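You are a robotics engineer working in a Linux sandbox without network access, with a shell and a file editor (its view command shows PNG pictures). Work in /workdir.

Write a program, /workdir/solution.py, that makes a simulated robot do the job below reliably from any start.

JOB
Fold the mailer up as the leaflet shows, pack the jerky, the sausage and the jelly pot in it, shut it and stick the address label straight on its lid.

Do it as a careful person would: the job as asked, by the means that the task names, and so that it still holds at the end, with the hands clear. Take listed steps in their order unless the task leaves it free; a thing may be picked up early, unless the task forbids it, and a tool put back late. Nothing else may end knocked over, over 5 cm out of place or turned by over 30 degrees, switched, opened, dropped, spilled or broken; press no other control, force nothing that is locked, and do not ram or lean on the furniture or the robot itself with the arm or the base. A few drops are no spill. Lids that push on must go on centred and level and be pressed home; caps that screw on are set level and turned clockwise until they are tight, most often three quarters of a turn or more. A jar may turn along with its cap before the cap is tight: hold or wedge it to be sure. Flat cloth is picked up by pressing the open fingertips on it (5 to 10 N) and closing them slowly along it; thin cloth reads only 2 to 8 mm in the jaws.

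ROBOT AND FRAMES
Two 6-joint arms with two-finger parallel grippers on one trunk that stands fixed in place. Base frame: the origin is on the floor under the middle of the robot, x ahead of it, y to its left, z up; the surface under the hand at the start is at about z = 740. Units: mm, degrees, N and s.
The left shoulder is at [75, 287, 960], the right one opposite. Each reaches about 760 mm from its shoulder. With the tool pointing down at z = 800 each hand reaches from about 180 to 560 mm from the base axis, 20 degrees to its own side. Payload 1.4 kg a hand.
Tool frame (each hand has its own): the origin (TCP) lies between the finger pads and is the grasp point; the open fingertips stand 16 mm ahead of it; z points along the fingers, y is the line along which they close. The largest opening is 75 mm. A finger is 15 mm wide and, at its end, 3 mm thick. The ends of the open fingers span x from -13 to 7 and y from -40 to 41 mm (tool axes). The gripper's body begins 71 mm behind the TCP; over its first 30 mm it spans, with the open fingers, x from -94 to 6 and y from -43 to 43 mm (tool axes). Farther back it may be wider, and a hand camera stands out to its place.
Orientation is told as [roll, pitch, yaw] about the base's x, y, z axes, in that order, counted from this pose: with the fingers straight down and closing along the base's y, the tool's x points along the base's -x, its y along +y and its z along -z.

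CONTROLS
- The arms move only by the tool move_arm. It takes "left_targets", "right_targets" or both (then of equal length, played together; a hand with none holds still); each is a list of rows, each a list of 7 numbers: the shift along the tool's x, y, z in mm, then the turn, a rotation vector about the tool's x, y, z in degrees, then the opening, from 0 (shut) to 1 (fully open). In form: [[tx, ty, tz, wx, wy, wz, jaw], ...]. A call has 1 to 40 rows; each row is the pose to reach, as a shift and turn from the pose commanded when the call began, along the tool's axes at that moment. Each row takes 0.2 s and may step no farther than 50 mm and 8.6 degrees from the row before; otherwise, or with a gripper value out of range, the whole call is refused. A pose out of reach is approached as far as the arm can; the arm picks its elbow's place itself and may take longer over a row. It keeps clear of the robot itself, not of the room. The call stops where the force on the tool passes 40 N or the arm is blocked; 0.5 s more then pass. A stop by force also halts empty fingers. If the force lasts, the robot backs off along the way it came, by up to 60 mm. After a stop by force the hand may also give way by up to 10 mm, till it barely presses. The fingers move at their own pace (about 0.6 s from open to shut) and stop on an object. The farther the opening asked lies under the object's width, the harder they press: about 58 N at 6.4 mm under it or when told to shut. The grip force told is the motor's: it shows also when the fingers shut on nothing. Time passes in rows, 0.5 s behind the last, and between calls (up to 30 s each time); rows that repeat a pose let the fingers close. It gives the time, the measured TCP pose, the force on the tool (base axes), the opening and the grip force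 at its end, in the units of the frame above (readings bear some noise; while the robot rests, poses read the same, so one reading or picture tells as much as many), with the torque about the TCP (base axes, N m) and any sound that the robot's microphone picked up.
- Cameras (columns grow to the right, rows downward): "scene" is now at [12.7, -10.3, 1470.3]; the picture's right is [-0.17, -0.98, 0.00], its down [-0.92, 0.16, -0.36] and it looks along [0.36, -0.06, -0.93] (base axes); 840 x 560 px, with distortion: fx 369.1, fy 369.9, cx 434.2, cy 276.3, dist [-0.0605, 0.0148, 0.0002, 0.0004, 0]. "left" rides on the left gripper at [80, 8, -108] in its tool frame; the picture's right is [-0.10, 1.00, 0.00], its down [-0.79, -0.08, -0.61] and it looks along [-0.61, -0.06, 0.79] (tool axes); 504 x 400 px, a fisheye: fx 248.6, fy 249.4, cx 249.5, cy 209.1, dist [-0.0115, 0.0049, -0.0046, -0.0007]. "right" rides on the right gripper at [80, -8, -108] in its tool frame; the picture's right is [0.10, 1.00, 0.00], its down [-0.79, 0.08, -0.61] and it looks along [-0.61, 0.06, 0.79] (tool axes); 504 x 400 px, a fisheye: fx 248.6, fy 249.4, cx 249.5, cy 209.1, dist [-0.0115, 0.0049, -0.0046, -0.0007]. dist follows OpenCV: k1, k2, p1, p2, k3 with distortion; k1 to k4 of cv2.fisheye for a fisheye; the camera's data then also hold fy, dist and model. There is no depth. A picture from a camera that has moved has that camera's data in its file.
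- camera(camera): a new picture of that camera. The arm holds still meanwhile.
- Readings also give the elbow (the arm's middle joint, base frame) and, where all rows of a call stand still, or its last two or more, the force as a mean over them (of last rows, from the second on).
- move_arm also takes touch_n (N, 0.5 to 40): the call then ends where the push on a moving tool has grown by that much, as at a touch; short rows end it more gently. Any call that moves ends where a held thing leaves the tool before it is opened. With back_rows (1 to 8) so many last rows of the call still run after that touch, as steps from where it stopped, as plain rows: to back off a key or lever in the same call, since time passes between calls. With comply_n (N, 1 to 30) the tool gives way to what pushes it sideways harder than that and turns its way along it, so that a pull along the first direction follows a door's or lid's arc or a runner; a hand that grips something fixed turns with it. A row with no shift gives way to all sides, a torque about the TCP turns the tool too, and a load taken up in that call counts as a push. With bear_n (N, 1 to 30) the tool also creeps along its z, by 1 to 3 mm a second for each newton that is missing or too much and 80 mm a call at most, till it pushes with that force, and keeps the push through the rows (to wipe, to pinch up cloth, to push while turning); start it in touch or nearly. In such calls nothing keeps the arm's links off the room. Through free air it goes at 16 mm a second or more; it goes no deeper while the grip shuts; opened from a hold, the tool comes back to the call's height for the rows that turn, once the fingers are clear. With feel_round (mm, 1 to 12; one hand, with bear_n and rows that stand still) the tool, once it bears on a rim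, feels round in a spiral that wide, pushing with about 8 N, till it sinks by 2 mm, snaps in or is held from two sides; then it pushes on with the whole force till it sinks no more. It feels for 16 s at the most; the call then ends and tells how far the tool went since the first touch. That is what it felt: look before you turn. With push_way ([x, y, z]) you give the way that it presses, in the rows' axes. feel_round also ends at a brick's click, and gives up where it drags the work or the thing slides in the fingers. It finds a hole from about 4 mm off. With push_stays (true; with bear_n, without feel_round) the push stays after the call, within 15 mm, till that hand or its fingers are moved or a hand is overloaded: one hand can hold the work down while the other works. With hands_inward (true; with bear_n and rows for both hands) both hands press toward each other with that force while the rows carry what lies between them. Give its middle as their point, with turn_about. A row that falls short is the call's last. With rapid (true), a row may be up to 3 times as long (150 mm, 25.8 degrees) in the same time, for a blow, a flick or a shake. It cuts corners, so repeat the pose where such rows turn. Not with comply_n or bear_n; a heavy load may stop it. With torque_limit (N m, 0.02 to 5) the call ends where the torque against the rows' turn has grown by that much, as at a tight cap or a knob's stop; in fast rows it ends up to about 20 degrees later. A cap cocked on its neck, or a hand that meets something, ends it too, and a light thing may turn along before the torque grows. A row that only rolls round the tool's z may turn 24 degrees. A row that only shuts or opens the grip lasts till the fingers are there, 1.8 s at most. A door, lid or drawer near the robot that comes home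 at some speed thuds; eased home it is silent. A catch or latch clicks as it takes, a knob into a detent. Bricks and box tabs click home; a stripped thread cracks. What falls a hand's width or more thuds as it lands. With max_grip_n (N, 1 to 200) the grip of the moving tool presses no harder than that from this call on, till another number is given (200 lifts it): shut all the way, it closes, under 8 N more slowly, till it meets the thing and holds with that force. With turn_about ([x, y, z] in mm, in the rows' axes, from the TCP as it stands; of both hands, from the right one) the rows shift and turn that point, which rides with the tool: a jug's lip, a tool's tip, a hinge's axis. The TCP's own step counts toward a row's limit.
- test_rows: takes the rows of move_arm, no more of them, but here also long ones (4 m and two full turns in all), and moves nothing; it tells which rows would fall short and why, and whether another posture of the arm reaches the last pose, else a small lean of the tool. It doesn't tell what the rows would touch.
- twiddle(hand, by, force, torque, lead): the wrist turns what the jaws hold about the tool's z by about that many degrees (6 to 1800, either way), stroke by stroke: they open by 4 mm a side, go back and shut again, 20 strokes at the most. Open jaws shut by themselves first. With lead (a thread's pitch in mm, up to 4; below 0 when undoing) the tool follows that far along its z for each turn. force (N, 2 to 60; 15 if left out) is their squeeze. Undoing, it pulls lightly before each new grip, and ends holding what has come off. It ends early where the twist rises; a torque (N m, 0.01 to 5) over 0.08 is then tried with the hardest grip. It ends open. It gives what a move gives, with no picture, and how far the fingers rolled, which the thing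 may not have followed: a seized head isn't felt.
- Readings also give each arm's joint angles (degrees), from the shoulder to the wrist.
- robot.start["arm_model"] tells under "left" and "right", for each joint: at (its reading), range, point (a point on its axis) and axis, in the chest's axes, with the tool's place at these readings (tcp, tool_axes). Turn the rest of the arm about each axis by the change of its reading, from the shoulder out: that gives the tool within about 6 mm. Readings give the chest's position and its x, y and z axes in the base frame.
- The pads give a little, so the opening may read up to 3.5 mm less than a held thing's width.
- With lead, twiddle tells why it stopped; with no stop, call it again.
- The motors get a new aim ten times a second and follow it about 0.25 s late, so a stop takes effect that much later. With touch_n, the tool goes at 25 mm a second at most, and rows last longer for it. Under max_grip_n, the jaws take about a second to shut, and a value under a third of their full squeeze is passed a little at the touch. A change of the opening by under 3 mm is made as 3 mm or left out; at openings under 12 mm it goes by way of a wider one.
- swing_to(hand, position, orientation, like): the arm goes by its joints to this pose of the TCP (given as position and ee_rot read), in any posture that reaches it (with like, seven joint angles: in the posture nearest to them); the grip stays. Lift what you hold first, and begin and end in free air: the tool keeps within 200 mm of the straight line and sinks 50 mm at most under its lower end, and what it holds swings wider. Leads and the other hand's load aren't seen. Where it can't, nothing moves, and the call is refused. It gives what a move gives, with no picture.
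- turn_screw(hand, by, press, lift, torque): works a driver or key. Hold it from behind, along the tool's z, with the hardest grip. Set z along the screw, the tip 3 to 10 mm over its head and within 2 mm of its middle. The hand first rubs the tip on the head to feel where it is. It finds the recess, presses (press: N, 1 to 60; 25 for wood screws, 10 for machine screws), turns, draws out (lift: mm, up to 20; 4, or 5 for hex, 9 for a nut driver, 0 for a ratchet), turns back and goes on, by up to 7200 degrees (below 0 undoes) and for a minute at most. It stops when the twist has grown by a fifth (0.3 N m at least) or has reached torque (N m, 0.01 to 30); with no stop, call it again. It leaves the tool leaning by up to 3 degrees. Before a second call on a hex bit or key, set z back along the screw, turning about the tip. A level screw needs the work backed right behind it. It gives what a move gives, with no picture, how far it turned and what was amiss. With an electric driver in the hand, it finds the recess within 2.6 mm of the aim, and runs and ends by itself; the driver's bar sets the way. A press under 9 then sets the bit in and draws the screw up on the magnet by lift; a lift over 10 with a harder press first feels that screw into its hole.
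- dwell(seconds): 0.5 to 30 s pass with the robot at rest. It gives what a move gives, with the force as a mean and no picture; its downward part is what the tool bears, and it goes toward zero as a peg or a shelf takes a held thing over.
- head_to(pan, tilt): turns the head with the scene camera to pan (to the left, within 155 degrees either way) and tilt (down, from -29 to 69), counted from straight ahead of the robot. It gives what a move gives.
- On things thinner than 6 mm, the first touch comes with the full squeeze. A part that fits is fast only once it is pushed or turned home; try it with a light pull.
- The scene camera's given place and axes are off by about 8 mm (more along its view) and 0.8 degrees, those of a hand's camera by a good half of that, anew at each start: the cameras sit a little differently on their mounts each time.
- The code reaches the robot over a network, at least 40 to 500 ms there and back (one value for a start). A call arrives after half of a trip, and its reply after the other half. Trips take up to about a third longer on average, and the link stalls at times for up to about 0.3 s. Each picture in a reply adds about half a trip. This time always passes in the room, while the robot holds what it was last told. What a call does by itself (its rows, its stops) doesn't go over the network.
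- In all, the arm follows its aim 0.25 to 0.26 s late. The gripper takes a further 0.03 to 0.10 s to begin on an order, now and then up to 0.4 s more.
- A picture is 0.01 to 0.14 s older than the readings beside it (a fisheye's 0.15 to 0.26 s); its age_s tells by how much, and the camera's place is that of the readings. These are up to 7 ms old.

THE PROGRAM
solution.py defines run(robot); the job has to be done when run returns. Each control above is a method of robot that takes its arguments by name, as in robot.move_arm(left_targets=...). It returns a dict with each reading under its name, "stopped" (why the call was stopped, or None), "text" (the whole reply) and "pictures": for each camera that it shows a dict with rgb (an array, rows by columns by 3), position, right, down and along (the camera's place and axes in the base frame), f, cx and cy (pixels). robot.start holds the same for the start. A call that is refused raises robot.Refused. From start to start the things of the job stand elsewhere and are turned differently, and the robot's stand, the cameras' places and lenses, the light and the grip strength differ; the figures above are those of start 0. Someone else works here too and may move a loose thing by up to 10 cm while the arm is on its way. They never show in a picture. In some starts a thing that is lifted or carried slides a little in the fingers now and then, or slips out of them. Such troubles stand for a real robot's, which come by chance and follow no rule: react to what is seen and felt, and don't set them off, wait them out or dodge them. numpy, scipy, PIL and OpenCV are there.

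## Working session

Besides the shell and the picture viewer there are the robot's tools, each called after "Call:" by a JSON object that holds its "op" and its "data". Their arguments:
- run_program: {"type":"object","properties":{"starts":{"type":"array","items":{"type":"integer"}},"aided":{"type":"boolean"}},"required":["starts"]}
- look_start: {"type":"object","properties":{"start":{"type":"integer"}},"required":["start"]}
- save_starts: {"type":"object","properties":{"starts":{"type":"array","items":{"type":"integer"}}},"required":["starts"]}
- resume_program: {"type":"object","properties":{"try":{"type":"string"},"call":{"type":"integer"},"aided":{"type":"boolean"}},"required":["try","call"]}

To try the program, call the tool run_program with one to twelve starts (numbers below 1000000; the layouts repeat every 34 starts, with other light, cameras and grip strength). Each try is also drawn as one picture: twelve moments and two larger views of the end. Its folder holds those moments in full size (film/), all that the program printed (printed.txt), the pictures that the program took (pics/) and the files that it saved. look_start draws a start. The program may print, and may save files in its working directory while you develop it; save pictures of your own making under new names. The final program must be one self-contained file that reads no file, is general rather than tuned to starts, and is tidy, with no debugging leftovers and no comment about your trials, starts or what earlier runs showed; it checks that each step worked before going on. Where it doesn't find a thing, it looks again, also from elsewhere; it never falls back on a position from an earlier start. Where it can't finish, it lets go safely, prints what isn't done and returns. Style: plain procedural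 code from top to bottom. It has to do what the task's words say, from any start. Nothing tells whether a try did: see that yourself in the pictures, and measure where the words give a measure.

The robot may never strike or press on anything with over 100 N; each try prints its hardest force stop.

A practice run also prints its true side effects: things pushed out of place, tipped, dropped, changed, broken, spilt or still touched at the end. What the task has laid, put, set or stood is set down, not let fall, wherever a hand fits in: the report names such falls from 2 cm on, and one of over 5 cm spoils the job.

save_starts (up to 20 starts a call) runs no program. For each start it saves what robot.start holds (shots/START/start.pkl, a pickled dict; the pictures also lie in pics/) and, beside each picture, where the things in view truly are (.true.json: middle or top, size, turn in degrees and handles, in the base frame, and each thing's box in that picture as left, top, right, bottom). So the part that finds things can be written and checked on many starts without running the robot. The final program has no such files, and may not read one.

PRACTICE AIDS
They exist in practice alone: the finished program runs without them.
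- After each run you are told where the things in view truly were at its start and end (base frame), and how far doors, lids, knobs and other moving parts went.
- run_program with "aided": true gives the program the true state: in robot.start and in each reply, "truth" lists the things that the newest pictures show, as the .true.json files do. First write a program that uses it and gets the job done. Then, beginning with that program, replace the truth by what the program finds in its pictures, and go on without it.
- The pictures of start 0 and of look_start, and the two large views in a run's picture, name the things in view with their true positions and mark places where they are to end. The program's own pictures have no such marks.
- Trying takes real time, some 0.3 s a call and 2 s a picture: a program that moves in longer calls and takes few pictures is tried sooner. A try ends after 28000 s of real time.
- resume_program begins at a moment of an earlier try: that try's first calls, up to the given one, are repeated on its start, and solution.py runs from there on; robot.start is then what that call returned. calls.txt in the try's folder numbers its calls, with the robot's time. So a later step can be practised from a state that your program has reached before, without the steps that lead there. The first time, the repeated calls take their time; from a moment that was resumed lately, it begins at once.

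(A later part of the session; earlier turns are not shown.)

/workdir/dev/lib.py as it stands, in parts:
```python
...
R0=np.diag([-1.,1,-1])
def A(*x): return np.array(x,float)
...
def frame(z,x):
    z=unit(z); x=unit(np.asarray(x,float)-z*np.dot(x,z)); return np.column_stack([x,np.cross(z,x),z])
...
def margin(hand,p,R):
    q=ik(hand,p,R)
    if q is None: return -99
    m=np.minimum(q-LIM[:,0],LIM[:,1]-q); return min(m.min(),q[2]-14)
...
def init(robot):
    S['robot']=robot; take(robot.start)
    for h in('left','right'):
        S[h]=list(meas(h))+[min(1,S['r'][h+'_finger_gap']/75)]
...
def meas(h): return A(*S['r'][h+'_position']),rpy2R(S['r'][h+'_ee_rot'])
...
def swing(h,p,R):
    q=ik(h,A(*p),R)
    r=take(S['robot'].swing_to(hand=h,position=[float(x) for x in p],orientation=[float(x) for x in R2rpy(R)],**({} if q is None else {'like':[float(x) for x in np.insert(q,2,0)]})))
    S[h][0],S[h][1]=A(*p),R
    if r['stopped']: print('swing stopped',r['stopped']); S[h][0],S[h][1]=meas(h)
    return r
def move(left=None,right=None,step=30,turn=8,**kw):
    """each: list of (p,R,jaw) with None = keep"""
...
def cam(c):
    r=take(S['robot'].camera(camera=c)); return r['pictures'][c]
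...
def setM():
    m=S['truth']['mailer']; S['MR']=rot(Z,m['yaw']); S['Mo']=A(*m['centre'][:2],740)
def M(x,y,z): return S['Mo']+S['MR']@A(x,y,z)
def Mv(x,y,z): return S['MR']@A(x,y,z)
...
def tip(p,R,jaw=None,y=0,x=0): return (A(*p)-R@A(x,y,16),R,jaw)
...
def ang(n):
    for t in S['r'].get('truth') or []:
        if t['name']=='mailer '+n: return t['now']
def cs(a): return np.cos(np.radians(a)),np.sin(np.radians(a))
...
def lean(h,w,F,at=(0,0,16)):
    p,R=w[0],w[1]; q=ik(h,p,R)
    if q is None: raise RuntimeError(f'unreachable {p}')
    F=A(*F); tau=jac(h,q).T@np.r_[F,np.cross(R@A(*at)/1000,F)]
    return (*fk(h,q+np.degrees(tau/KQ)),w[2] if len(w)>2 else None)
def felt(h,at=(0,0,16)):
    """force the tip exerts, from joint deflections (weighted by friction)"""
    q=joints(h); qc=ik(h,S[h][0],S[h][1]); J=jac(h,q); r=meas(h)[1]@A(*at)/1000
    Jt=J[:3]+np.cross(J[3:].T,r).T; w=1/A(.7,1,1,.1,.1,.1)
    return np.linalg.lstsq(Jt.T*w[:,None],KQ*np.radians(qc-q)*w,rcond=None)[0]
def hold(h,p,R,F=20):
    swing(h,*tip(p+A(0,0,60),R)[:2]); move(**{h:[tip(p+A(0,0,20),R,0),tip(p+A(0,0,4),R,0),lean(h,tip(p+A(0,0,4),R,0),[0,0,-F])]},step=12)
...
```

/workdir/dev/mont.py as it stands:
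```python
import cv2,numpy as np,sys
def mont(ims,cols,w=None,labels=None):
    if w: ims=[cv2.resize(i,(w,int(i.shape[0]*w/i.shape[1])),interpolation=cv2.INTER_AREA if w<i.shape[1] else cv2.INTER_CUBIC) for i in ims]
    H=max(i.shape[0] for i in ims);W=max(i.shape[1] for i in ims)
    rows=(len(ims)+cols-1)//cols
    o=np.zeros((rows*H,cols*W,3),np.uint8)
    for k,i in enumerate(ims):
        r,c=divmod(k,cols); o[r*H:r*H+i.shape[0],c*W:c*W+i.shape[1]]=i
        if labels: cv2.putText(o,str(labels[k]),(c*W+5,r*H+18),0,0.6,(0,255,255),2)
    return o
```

Call:
{"op": "run_program", "data": {"starts": [31], "aided": true}}

```text
start 31: the program crashed; ended at 15 s after 15 calls; force stops 0; side effects: none; picture: runs/019_start31/film.png
truly, at the start (base frame, mm): mailer middle [457.0, 99.0, 741.0], turned -110.0 degrees; jerky middle [498.0, 506.0, 750.0], turned 81.0 degrees; mailer inside top [461.0, 98.0, 743.0], turned -110.0 degrees; sausage middle [473.0, 377.0, 758.0], turned 160.0 degrees; jelly pot middle [412.0, 509.0, 759.0], turned -9.0 degrees; address label middle [421.0, -286.0, 815.0], turned -117.0 degrees; label feeder middle [457.0, -304.0, 777.0], turned -117.0 degrees; mailer right inner wall middle [387.0, -99.0, 741.0], turned to 0.0 degrees (shut 90.0, open 0.0); mailer right wall top middle [399.0, -64.0, 741.0], turned to 0.0 degrees (shut 90.0, open 0.0); mailer right outer wall middle [412.0, -28.0, 741.0], turned to 0.0 degrees (shut 90.0, open 0.0); mailer right back ear middle [505.0, -50.0, 741.0], turned to 0.0 degrees (shut 90.0, open 0.0); mailer right front ear middle [326.0, 13.0, 741.0], turned to -0.0 degrees (shut 90.0, open 0.0)
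truly, at the end (base frame, mm): mailer middle [457.0, 99.0, 741.0], turned -110.0 degrees; jerky middle [498.0, 506.0, 750.0], turned 81.0 degrees; mailer inside top [461.0, 98.0, 743.0], turned -110.0 degrees; sausage middle [473.0, 377.0, 758.0], turned 160.0 degrees; jelly pot middle [412.0, 509.0, 759.0], turned -9.0 degrees; address label middle [421.0, -286.0, 815.0], turned -117.0 degrees; mailer right back ear middle [505.0, -50.0, 741.0], turned to 0.0 degrees (shut 90.0, open 0.0); mailer right outer wall middle [412.0, -28.0, 741.0], turned to 0.0 degrees (shut 90.0, open 0.0); mailer right wall top middle [399.0, -64.0, 741.0], turned to 0.0 degrees (shut 90.0, open 0.0); mailer right inner wall middle [387.0, -99.0, 741.0], turned to 0.0 degrees (shut 90.0, open 0.0); mailer back wall middle [548.0, 67.0, 741.0], turned to -0.0 degrees (shut 90.0, open 0.0); mailer right lid wing middle [599.0, -73.0, 741.0], turned to 0.0 degrees (shut 90.0, open 0.0); mailer right front ear middle [326.0, 13.0, 741.0], turned to -0.0 degrees (shut 90.0, open 0.0); mailer lid middle [637.0, 36.0, 741.0], turned to -0.0 degrees (shut 90.0, open 0.0); mailer left front ear middle [410.0, 249.0, 741.0], turned to -0.0 degrees (shut 90.0, open 0.0); mailer front wall middle [367.0, 132.0, 741.0], turned to 0.0 degrees (shut 90.0, open 0.0)
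truly, parts that move: mailer right inner wall turns from 90 (shut) to 0 (open) degrees: 0 at the start, 0 to 0 on the way, 0 at the end; mailer right wall top turns from 90 (shut) to 0 (open) degrees: 0 at the start, 0 to 0 on the way, 0 at the end; mailer right outer wall turns from 90 (shut) to 0 (open) degrees: 0 at the start, 0 to 0 on the way, 0 at the end; mailer right back ear turns from 90 (shut) to 0 (open) degrees: 0 at the start, 0 to 0 on the way, 0 at the end; mailer right front ear turns from 90 (shut) to 0 (open) degrees: -0 at the start, -0 to -0 on the way, -0 at the end; mailer left front ear turns from 90 (shut) to 0 (open) degrees: -0 at the start, -0 to -0 on the way, -0 at the end; mailer left inner wall turns from 90 (shut) to 0 (open) degrees: 0 at the start, 0 to 0 on the way, 0 at the end; mailer left wall top turns from 90 (shut) to 0 (open) degrees: 0 at the start, 0 to 0 on the way, 0 at the end
left hand would fall short: row 1 (row 1: the arm would meet the robot's body; short by 41.0 mm and 0.0 degrees; no clear posture reaches the last pose from here)
left hand would fall short: row 1 (row 1: the arm would meet the robot's body; short by 41.0 mm and 0.0 degrees; no clear posture reaches the last pose from here)
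left hand would fall short: row 1 (row 1: the arm would meet the robot's body; short by 134.0 mm and 0.0 degrees; no clear posture reaches the last pose from here)
-62.0
solution.py:24: UserWarning: Gimbal lock detected. Setting third angle to zero since it is not possible to uniquely determine all angles.
  swing('left',*tip(p+A(0,120,0),R)[:2]); move(left=tip(p,R,.15)); dwell(); cam('right')
Traceback (most recent call last):
  File "solution.py", line 24, in run
    swing('left',*tip(p+A(0,120,0),R)[:2]); move(left=tip(p,R,.15)); dwell(); cam('right')
    ~~~~~^^^^^^^^^^^^^^^^^^^^^^^^^^^^^^^^^
  File "/workdir/dev/lib.py", line 56, in swing
    r=take(S['robot'].swing_to(hand=h,position=[float(x) for x in p],orientation=[float(x) for x in R2rpy(R)],**({} if q is None else {'like':[float(x) for x in np.insert(q,2,0)]})))
           ~~~~~~~~~~~~~~~~~~~^^^^^^^^^^^^^^^^^^^^^^^^^^^^^^^^^^^^^^^^^^^^^^^^^^^^^^^^^^^^^^^^^^^^^^^^^^^^^^^^^^^^^^^^^^^^^^^^^^^^^^^^^^^^^^^^^^^^^^^^^^^^^^^^^^^^^^^^^^^^^^^^^^^^^^^
Refused: it found no way there; nothing moved
```

```bash
cd /workdir; dev/v.py -n 3 -k 2 -w 900
```

```text
/workdir/runs/019_start31 000s 000l 000r 004r
```

View /workdir/dev/a.png

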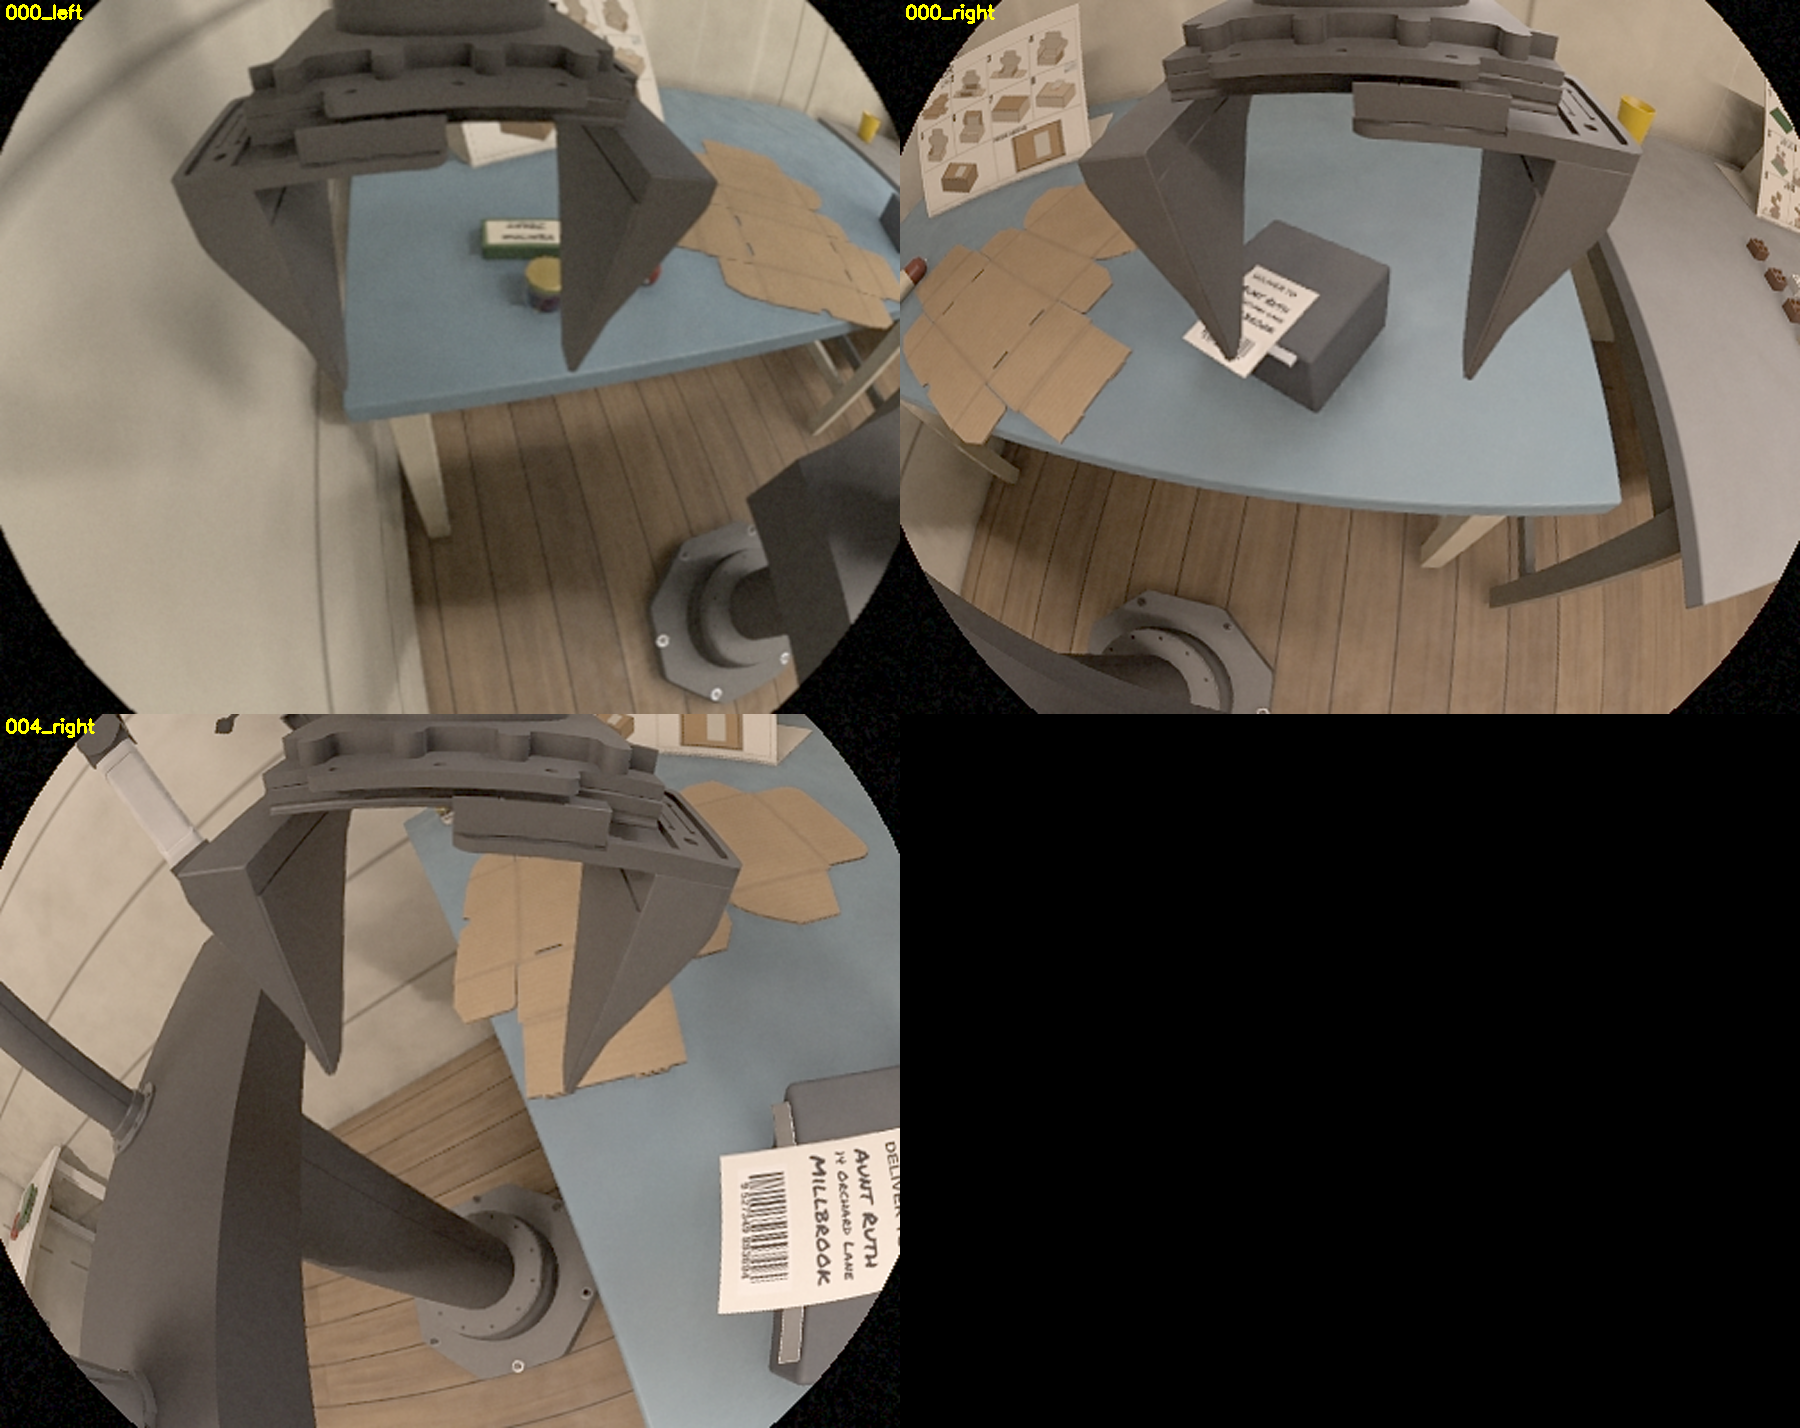

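```bash
cd /workdir; cat dev/lib.py; cat solution.py; ls runs
```

```text
import numpy as np, cv2, time, pickle, json
from scipy.spatial.transform import Rotation as Rot, Slerp
np.set_printoptions(precision=1,suppress=True,linewidth=200)
R0=np.diag([-1.,1,-1])
def A(*x): return np.array(x,float)
def unit(v): v=np.asarray(v,float); return v/np.linalg.norm(v)
def rpy2R(r): return Rot.from_euler('xyz',r,degrees=True).as_matrix()@R0
def R2rpy(R): return Rot.from_matrix(R@R0).as_euler('xyz',degrees=True)
def rot(axis,deg): return Rot.from_rotvec(unit(axis)*np.radians(deg)).as_matrix()
X,Y,Z=np.eye(3)
def frame(z,x):
    z=unit(z); x=unit(np.asarray(x,float)-z*np.dot(x,z)); return np.column_stack([x,np.cross(z,x),z])
LIM=A([-148,173],[-88,118],[2,175],[-88,88],[2,178],[-118,118])
def chain(hand,q):
    s=1 if hand=='left' else -1
    R=rot(Z,-s*q[0]); o=A(60,300*s,960); sh=o+R@A(20,0,0)
    R=R@rot(Y,q[1]); el=sh+R@A(0,0,264)
    R=R@rot(Y,q[2]-90); w=el+R@A(245,0,60)
    R=R@rot(Y,q[3]-90); c=w+R@A(0,0,-74)
    R=R@rot(X,s*(q[4]-90))@rot(Z,s*q[5]); p=c+R@A(-44,0,-166.3)
    return sh,el,w,c,p,R@R0
def fk(hand,q): return chain(hand,q)[4:]
def ik(hand,p,R):
    s=1 if hand=='left' else -1
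    c=p-R@A(44,0,166.3); d=c-A(60,300*s,960); az=np.degrees(np.arctan2(d[1],d[0]))
    M=rot(Z,-az)@R@R0
    b=np.degrees(np.arcsin(np.clip(-M[1,2],-1,1))); a=np.degrees(np.arctan2(M[0,2],M[2,2])); g=np.degrees(np.arctan2(M[1,0],M[1,1]))
    w=A(np.hypot(d[0],d[1])-20,0,d[2])+rot(Y,a)@A(0,0,74)
    L=np.linalg.norm(w); l2=np.hypot(245,60)
    cs=(L*L-264**2-l2*l2)/(2*264*l2)
    if abs(cs)>1: return None
    bend=np.arccos(cs); q2=np.degrees(np.arctan2(w[0],w[2])-np.arctan2(l2*np.sin(bend),264+l2*np.cos(bend)))
    q3=np.degrees(bend)+np.degrees(np.arctan2(60,245))
    return A(-s*az,q2,q3,(a-q2-q3+180+180)%360-180,90+s*b,s*g)
def margin(hand,p,R):
    q=ik(hand,p,R)
    if q is None: return -99
    m=np.minimum(q-LIM[:,0],LIM[:,1]-q); return min(m.min(),q[2]-14)
S={}
def init(robot):
    S['robot']=robot; take(robot.start)
    for h in('left','right'):
        S[h]=list(meas(h))+[min(1,S['r'][h+'_finger_gap']/75)]
def take(r):
    if 'left_position' in r: S['r']=r
    if r.get('truth'):
        S.setdefault('truth',{}).update({t['name']:t for t in r['truth']})
    return r
def meas(h): return A(*S['r'][h+'_position']),rpy2R(S['r'][h+'_ee_rot'])
def joints(h): return np.delete(S['r'][h+'_joint angles'],2)
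def force(h): return A(*S['r'][h+'_wrist_force'])
def rep(tag='',hs=('left','right')):
    r=S['r']; print(f"[{r['time']:.1f}] {tag}",*[f"{h[0]}: p{meas(h)[0]} e{meas(h)[0]-S[h][0]} F{force(h)} g{r[h+'_finger_gap']}/{r[h+'_gripper_force']}" for h in hs], r['stopped'] or '', r.get('sound',''))
def swing(h,p,R):
    q=ik(h,A(*p),R)
    r=take(S['robot'].swing_to(hand=h,position=[float(x) for x in p],orientation=[float(x) for x in R2rpy(R)],**({} if q is None else {'like':[float(x) for x in np.insert(q,2,0)]})))
    S[h][0],S[h][1]=A(*p),R
    if r['stopped']: print('swing stopped',r['stopped']); S[h][0],S[h][1]=meas(h)
    return r
def move(left=None,right=None,step=30,turn=8,**kw):
    """each: list of (p,R,jaw) with None = keep"""
    W={h:w for h,w in(('left',left),('right',right)) if w is not None}
    for h in W:
        if isinstance(W[h],tuple): W[h]=[W[h]]
    n=max(len(w) for w in W.values()); rows={h:[] for h in W}; cur={h:list(S[h]) for h in W}
    for i in range(n):
        nxt={}
        for h in W:
            w=W[h][i] if i<len(W[h]) else ()
            w=list(w)+[None]*(3-len(w)); nxt[h]=[c if x is None else x for c,x in zip(cur[h],w)]; nxt[h][0]=A(*nxt[h][0])
        rv={h:Rot.from_matrix(cur[h][1].T@nxt[h][1]).as_rotvec() for h in W}
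        k=max(max(1,int(np.ceil(np.linalg.norm(nxt[h][0]-cur[h][0])/step-1e-6)),int(np.ceil(np.degrees(np.linalg.norm(rv[h]))/turn-1e-6))) for h in W)
        for h in W:
            for j in range(1,k+1):
                f=j/k; rows[h].append((cur[h][0]*(1-f)+nxt[h][0]*f,cur[h][1]@Rot.from_rotvec(rv[h]*f).as_matrix(),cur[h][2]*(1-f)+nxt[h][2]*f))
        cur=nxt
    N=len(next(iter(rows.values())))
    for a in range(0,N,40):
        args={}
        for h in W:
            p0,Rc,_=S[h]
            args[h+'_targets']=[[*map(float,Rc.T@(p-p0)),*map(float,Rot.from_matrix(Rc.T@R).as_rotvec(degrees=True)),float(np.clip(j,0,1))] for p,R,j in rows[h][a:a+40]]
        r=take(S['robot'].move_arm(**args,**kw))
        for h in W: S[h]=list(rows[h][a:a+40][-1])
        extra=[k for k in r if not any(k.endswith(e) for e in('_position','_ee_rot','_wrist_force','_moment','_finger_gap','_gripper_force','mean force','joint angles','_elbow',"z of")) and k not in('stopped','text','time','truth','pictures','chest position','chest axes','head pan, tilt')]
        for k in extra: print('   *',k,r[k])
        if r['stopped'] or any('out of reach' in k for k in r):
            print('   stopped:',r['stopped'])
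            if not r['stopped'] and not S.get('tolerant'): raise RuntimeError('short')
            for h in W: S[h][0],S[h][1]=meas(h)
            break
    return r
def cam(c):
    r=take(S['robot'].camera(camera=c)); return r['pictures'][c]
def camR(c): return np.array([c['right'],c['down'],c['along']],float)
def Kof(c): return np.array([[c['f'],0,c['cx']],[0,c['fy'],c['cy']],[0,0,1.]])
def project(c,P):
    P=np.asarray(P,float); Q=(P.reshape(-1,3)-c['position'])@camR(c).T; d=c['dist']
    if c['model']=='fisheye':
        r=np.hypot(Q[:,0],Q[:,1])+1e-9; t=np.arctan2(r,Q[:,2]); t2=t*t
        k=t*(1+t2*(d[0]+t2*(d[1]+t2*(d[2]+t2*d[3]))))/r; x,y=Q[:,0]*k,Q[:,1]*k
    else:
        a,b=Q[:,0]/Q[:,2],Q[:,1]/Q[:,2]; r2=a*a+b*b; k=1+r2*(d[0]+r2*(d[1]+r2*d[4]))
        x=a*k+2*d[2]*a*b+d[3]*(r2+2*a*a); y=b*k+d[2]*(r2+2*b*b)+2*d[3]*a*b
    return np.stack([c['f']*x+c['cx'],c['fy']*y+c['cy']],-1).reshape(P.shape[:-1]+(2,))
def rays(c,uv):
    uv=np.asarray(uv,float).reshape(-1,1,2)
    if c['model']=='fisheye':
        x=(uv[:,0]-[c['cx'],c['cy']])/[c['f'],c['fy']]; td=np.hypot(*x.T)+1e-9; t=td.copy(); d=c['dist']
        for _ in range(8): t2=t*t; t=td/(1+t2*(d[0]+t2*(d[1]+t2*(d[2]+t2*d[3]))))
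        v=np.column_stack([x*(np.sin(t)/td)[:,None],np.cos(t)])
    else:
        n=cv2.undistortPoints(uv,Kof(c),np.array(c['dist'],float))[:,0]; v=np.column_stack([n,np.ones(len(n))]); v/=np.linalg.norm(v,axis=1)[:,None]
    return v@camR(c)
def onplane(c,uv,z):
    v=rays(c,uv); return np.array(c['position'])+v*((z-c['position'][2])/v[:,2])[:,None]
def load(path):
    c=json.load(open(path.replace('.png','.json'))); c={k:(np.array(v) if isinstance(v,list) else v) for k,v in c.items()}
    c['rgb']=cv2.imread(path)[:,:,::-1].copy(); return c
def warp(c,o,ex,ey,w,h,s=1):
    u,v=np.meshgrid(np.arange(int(w*s))/s,np.arange(int(h*s))/s)
    uv=project(c,A(*o)+u[...,None]*A(*ex)+v[...,None]*A(*ey)).astype(np.float32)
    return cv2.remap(c['rgb'],uv[...,0],uv[...,1],cv2.INTER_CUBIC)
def lookpose(hand,eye,target,xdir):
    """tool pose that puts the hand camera at eye, looking at target"""
    s=1 if hand=='left' else -1
    C=frame(A(-.61,-.06*s,.79),A(-.1*s,1,0)); al=unit(A(*target)-A(*eye)); dn=unit(A(*xdir)-al*np.dot(xdir,al))
    R=frame(al,np.cross(dn,al))@C.T
    return A(*eye)-R@A(80,8*s,-108),R
def setM():
    m=S['truth']['mailer']; S['MR']=rot(Z,m['yaw']); S['Mo']=A(*m['centre'][:2],740)
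def M(x,y,z): return S['Mo']+S['MR']@A(x,y,z)
def Mv(x,y,z): return S['MR']@A(x,y,z)
def inM(p): return S['MR'].T@(A(*p)-S['Mo'])
def tip(p,R,jaw=None,y=0,x=0): return (A(*p)-R@A(x,y,16),R,jaw)
def mtip(h,y=0): p,R=meas(h); return inM(p+R@A(0,y,16))
SH={'front wall':'F','back wall':'B','left front ear':'lfe','right front ear':'rfe','left back ear':'lbe','right back ear':'rbe','left outer wall':'Lo','left wall top':'Lt','left inner wall':'Li','right outer wall':'Ro','right wall top':'Rt','right inner wall':'Ri','lid':'lid','left lid wing':'lw','right lid wing':'rw','tuck flap':'tf'}
def state(tag=''):
    T={t['name']:t for t in S['r'].get('truth') or []}
    m=T.get('mailer')
    print(f"[{S['r']['time']:.1f}] {tag}:",(f"M{m['centre']} y{m['yaw']:.0f} t{m['tilt']}" if m else ''),' '.join(f"{s}={T['mailer '+n]['now']:.0f}" for n,s in SH.items() if 'mailer '+n in T and abs(T['mailer '+n]['now'])>.6))
def dwell(s=.5): return take(S['robot'].dwell(seconds=s))
def ang(n):
    for t in S['r'].get('truth') or []:
        if t['name']=='mailer '+n: return t['now']
def cs(a): return np.cos(np.radians(a)),np.sin(np.radians(a))
def jac(h,q):
    p,R=fk(h,q); J=np.zeros((6,6))
    for i in range(6):
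        d=np.zeros(6);d[i]=.01;p2,R2=fk(h,q+d)
        J[:3,i]=(p2-p)/1000/np.radians(.01); J[3:,i]=Rot.from_matrix(R2@R.T).as_rotvec()/np.radians(.01)
    return J
def jrep(h):
    q=joints(h); qc=ik(h,S[h][0],S[h][1]); w=np.r_[force(h),S['r'][h+'_moment']]
    with open('jlog.txt','a') as f: print(h,*qc,*q,*w,file=f)
    return qc-q,jac(h,q).T@w
KQ=A(80,80,80,10,10,10)
def lean(h,w,F,at=(0,0,16)):
    p,R=w[0],w[1]; q=ik(h,p,R)
    if q is None: raise RuntimeError(f'unreachable {p}')
    F=A(*F); tau=jac(h,q).T@np.r_[F,np.cross(R@A(*at)/1000,F)]
    return (*fk(h,q+np.degrees(tau/KQ)),w[2] if len(w)>2 else None)
def felt(h,at=(0,0,16)):
    """force the tip exerts, from joint deflections (weighted by friction)"""
    q=joints(h); qc=ik(h,S[h][0],S[h][1]); J=jac(h,q); r=meas(h)[1]@A(*at)/1000
    Jt=J[:3]+np.cross(J[3:].T,r).T; w=1/A(.7,1,1,.1,.1,.1)
    return np.linalg.lstsq(Jt.T*w[:,None],KQ*np.radians(qc-q)*w,rcond=None)[0]
def hold(h,p,R,F=20):
    swing(h,*tip(p+A(0,0,60),R)[:2]); move(**{h:[tip(p+A(0,0,20),R,0),tip(p+A(0,0,4),R,0),lean(h,tip(p+A(0,0,4),R,0),[0,0,-F])]},step=12)
def best(h,cands,pts):
    return max(cands,key=lambda R:min(margin(h,*tip(p,R)[:2]) for p in pts))
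import sys; sys.path.insert(0,'/workdir/dev')
from lib import *
def run(robot):
    init(robot)
    swing('right',[300,-400,1000],R0)
    swing('left',[300,400,1000],R0)
    # side view of the plate
    swing('right',[330,-200,900],rpy2R([30,0,70])); cam('right')
    swing('right',[330,-300,1000],R0)
    for x in (330,):
        swing('left',[x,60,800],R0)
        r=robot.test_rows(left_targets=[[200,0,0,0,0,0,1]]); print(r['text'])
        swing('left',[x,60,860],R0)
        r=robot.test_rows(left_targets=[[200,0,0,0,0,0,1]]); print(r['text'])
        swing('left',[x,200,800],rpy2R([0,0,-120]))
        r=robot.test_rows(left_targets=[[*(S['left'][1].T@A(-200,0,0)),0,0,0,1]]); print(r['text'])
    swing('left',[300,400,1000],R0)
    Rr=rpy2R([0,-50,0]); swing('right',[480,-30,1000],Rr); move(right=(None,None,1))
    eye=A(480,-30,1000)+Rr@A(80,-8,-108)
    p=eye+Rr@unit(A(-.1,.55,.8))*65
    S['tolerant']=1
    for x in (A(0,0,1),A(1,0,0)):
        R=frame([.3,-1,0],x); print(margin('left',*tip(p,R)[:2]))
        swing('left',*tip(p+A(0,120,0),R)[:2]); move(left=tip(p,R,.15)); dwell(); cam('right')
        move(left=tip(p+A(0,120,0),R))
002_start1
004_start4
005_start4
006_start4
007_start4
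008_start17
009_start28
010_start22
011_start17
012_start4
013_start31
014_start4
015_start4
016_start4
017_start4
018_start17
019_start31
```

View /workdir/start0/pics/000_scene.png

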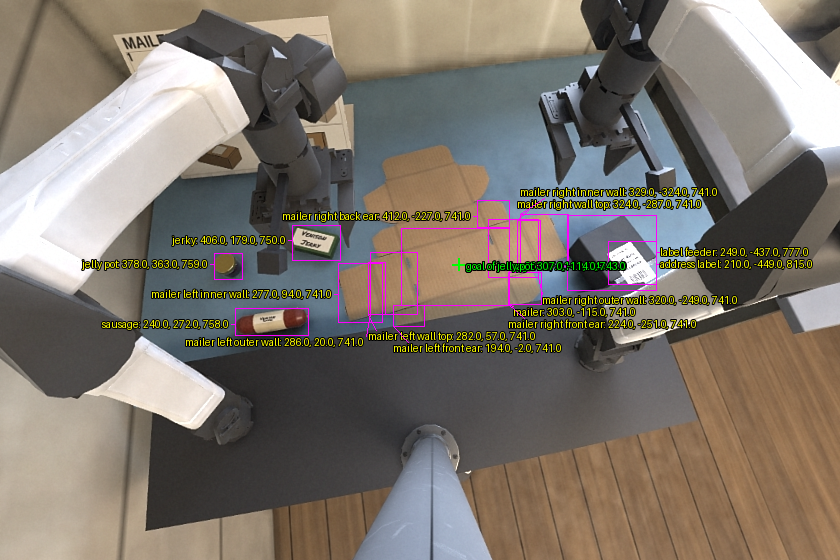

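```bash
cd /workdir; ls runs/018_start17 runs/017_start4; tail -40 runs/018_start17/printed.txt; cat runs/018_start17/solution.py 2>/dev/null; cat dev/v.py
```

```text
runs/017_start4:
calls.txt
film
film.png
pics
printed.txt
solution.py

runs/018_start17:
calls.txt
film
film.png
pics
printed.txt
solution.py
[ 0.1 -0.2]
   0 [0.7 0. ] [ 2.9 -1.3] [14.9] : M[416.0, -15.0, 741.0] y-80 t0 
   5 [0.8 2.2] [2.8 2.1] [16.1] : M[416.0, -15.0, 741.0] y-80 t0 Lo=1
   10 [1.2 7.2] [2.7 2.4] [17.4] : M[416.0, -15.0, 741.0] y-80 t0 Lo=2 Lt=1 Li=1
   20 [ 2.3 17.7] [2.6 2.1] [18.8] : M[416.0, -15.0, 741.0] y-80 t0 Lo=4 Lt=3 Li=2
   30 [ 4.6 27.9] [2.7 1.7] [20.3] : M[416.0, -15.0, 741.0] y-80 t0 Lo=7 Lt=5 Li=4
   45 [15.2 45. ] [1.4 0.8] [22.2] : M[416.0, -15.0, 741.0] y-80 t0 
   60 [28.1 59.2] [0.4 2. ] [24.2] : M[416.0, -15.0, 741.0] y-80 t0 
   80 [42.7 79.5] [0.2 1.9] [26.7] : M[416.0, -15.0, 741.0] y-80 t0 
   100 [ 64.1 102.3] [0.5 0.3] [29.4] : M[416.0, -15.0, 741.0] y-80 t0 
[31.3] rel: M[416.0, -15.0, 741.0] y-80 t0 
[37.0] : M[416.0, -15.0, 741.0] y-80 t0 
[37.0] : M[416.0, -15.0, 741.0] y-80 t0 
[-4.  -0.5]
   0 [-3.7 -0.4] [ 3.3 -1.5] [44.5] : M[416.0, -15.0, 741.0] y-80 t0 
   3 [-3.4  0.1] [2.8 2.3] [45.8] : M[416.0, -15.0, 741.0] y-80 t0 lfe=1
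   6 [-3.3  2.9] [2.6 2.9] [46.9] : M[416.0, -15.0, 741.0] y-80 t0 lfe=3
   9 [-3.   5.8] [2.6 2.9] [48.0] : M[416.0, -15.0, 741.0] y-80 t0 lfe=6
   12 [-2.3  9. ] [2.6 2.7] [49.1] : M[416.0, -15.0, 741.0] y-80 t0 lfe=10
   16 [ 8.2 16.3] [1.1 1.4] [50.2] : M[416.0, -15.0, 741.0] y-80 t0 
   22 [17.8 22.7] [0.1 2.7] [51.5] : M[416.0, -15.0, 741.0] y-80 t0 
   30 [21.7 31.3] [0.2 1.9] [53.0] : M[416.0, -15.0, 741.0] y-80 t0 
   40 [29.  42.2] [0.2 1.6] [54.8] : M[416.0, -15.0, 741.0] y-80 t0 
[56.6] rel: M[416.0, -15.0, 741.0] y-80 t0 
[62.4] : M[416.0, -15.0, 741.0] y-80 t0 
[62.4] : M[416.0, -15.0, 741.0] y-80 t0 
import sys; sys.path.insert(0,'/workdir/dev')
from lib import *
def peel(h,e,d,Lr,hs,N=3,t0=3):
    s=np.cross(Z,d); z=-Z*cs(t0)[0]+d*cs(t0)[1]
    R=best(h,[frame(z,s),frame(z,-s)],[e]); T=lambda u,z:tip(e+d*u+Z*z,R,0)
    L=lambda u,z,fu,fz:lean(h,T(u,z),d*fu+Z*fz)
    def mt(): p=meas(h)[0]+meas(h)[1]@A(0,0,16)-e; return A(p@d,p[2])
    swing(h,*T(-18,70)[:2]); move(**{h:[T(-18,15),T(-18,3),L(-18,0,0,-3)]},step=10); z0=mt()[1]
    move(**{h:L(0,z0,1.5,-1)},step=4); u0=mt()[0]; print(mt())
    for k in hs:
        move(**{h:L(u0+Lr-np.sqrt(Lr**2-k*k),z0+k,N,-1+min(k,2))},step=3); f=felt(h); print('  ',k,mt(),A(f@d,f[2]),end=' '); state()
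    p=meas(h)[0]; move(**{h:[(p-d*25,R),(p-d*50+Z*10,R)]},step=10); state('rel'); dwell(5); state()
def run(robot):
    init(robot)
    swing('right',[300,-400,1000],R0)
    swing('left',[300,400,1000],R0)
    cam('scene'); setM()
    hold('right',M(-40,0,0),frame(Mv(-.7,0,-1),Mv(0,-1,0)))
    peel('left',M(-246,0,0),Mv(1,0,0),125,[0,5,10,20,30,45,60,80,100])
    cam('scene'); state()
    peel('left',M(-156,-95,0),Mv(1,0,0),58,[0,3,6,9,12,16,22,30,40])
    cam('left');cam('scene'); state()
#!/usr/bin/env python3
"""v.py [run] [-c cam] [-n last n] [-s start idx] [-w width] [-k cols] [--crop x0,y0,x1,y1 (scene)]"""
import sys,glob,argparse,os;sys.path.insert(0,'/workdir/dev')
from mont import *
a=argparse.ArgumentParser();a.add_argument('run',nargs='?');a.add_argument('-c',default='');a.add_argument('-n',type=int,default=6);a.add_argument('-w',type=int,default=600);a.add_argument('-k',type=int,default=3);a.add_argument('--crop',default='220,90,640,400');a.add_argument('-i');a.add_argument('-o',default='a');a.add_argument('-f',action='store_true')
a=a.parse_args()
ds=sorted(glob.glob('/workdir/runs/*'),key=lambda d:(int(os.path.basename(d).split('_')[0]),d))
d=[x for x in ds if os.path.basename(x).startswith(a.run)][-1] if a.run else ds[-1]
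fs=sorted(glob.glob(d+('/film/*' if a.f else f'/pics/*{a.c}')+'.png'),key=lambda f:int(os.path.basename(f).split('_')[0]))
print(d,' '.join(os.path.basename(f)[:-4].replace('scene','s').replace('left','l').replace('right','r').replace('_','') for f in fs[-60:]))
if a.i: ids=[int(x) for x in a.i.split(',')]; fs=[f for f in fs if int(os.path.basename(f).split('_')[0]) in ids]
else: fs=fs[-a.n:]
x0,y0,x1,y1=map(int,a.crop.split(','))
ims=[]
for f in fs:
    im=cv2.imread(f)
    im=im[y0:y1,x0:x1] if im.shape[1]>600 else im[::-1,::-1]
    g=np.log(.45)/np.log(np.clip(np.median(im)/255,.1,.8)); ims.append((255*(im/255.)**min(1,g)).astype(np.uint8))
cv2.imwrite(f'/workdir/dev/{a.o}.png',mont(ims,min(a.k,len(ims)),a.w,[os.path.basename(f)[:-4] for f in fs]))
```

```bash
cd /workdir; cat > solution.py <<'E'
import sys; sys.path.insert(0,'/workdir/dev')
from lib import *
def a2(n): 
    return ang(n)
def run(robot):
    init(robot)
    swing('right',[300,-400,1000],R0)
    swing('left',[300,400,1000],R0)
    cam('scene'); setM()
    hold('right',M(20,0,0),frame(Mv(-.7,0,-1),Mv(0,-1,0)))
    h='left'; e=M(-246,0,0); d=Mv(1,0,0); s=np.cross(Z,d); N=2.8
    sx=max([s,-s],key=lambda x:margin(h,*tip(e,frame(-Z+d,x))[:2]))
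    Rt=lambda t:frame(-Z*cs(t)[0]+d*cs(t)[1],sx); sg=np.sign(Rt(0)[:,1]@d)
    T=lambda u,z,t=0:tip(e+d*u+Z*z,Rt(t),0,y=3*sg)
    L=lambda u,z,fu,fz,t=0:lean(h,T(u,z,t),d*fu+Z*fz)
    def mt(): p=meas(h)[0]+meas(h)[1]@A(0,3*sg,16)-e; return A(p@d,p[2])
    def pr(tag): f=felt(h); print('  ',tag,mt(),A(f@d,f[2]),[ang('left '+n) for n in('outer wall','wall top','inner wall')])
    swing(h,*T(-18,70)[:2]); move(**{h:[T(-18,15),T(-18,3),L(-18,0,0,-3)]},step=10); z0=mt()[1]
    for var in (0,1):
        move(**{h:L(0,z0,1.5,-1)},step=4); u0=mt()[0]; pr('touch')
        move(**{h:L(u0,z0,N,-1)},step=4)
        if var==1:
            move(**{h:L(u0+1,z0+20,N,1)},step=3); pr('up')
            move(**{h:[L(u0,z0+8,1.5,0),L(u0,z0+3,.5,-1),L(u0-6,z0+3,0,-1)]},step=2); pr('rel')
            move(**{h:[L(u0-8,z0,0,-2),L(u0,z0,1.5,-1.5),L(u0,z0,N,-1)]},step=3); pr('again')
        move(**{h:L(u0,z0+12,N,1)},step=3); pr('up')
        for t in (15,30,45):
            move(**{h:L(u0,z0+12,N,1,t)},turn=5); pr(t)
        for u in (5,15,30):
            move(**{h:L(u0+u,z0+14,N,1,45)},step=4); pr(u)
        cam('scene');cam(h)
        if ang('left outer wall')>2: break
        move(**{h:[T(-18,15,45),T(-18,15),T(-18,3),L(-18,0,0,-3)]},step=10); z0=mt()[1]
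E
```

```text
(no output)
```

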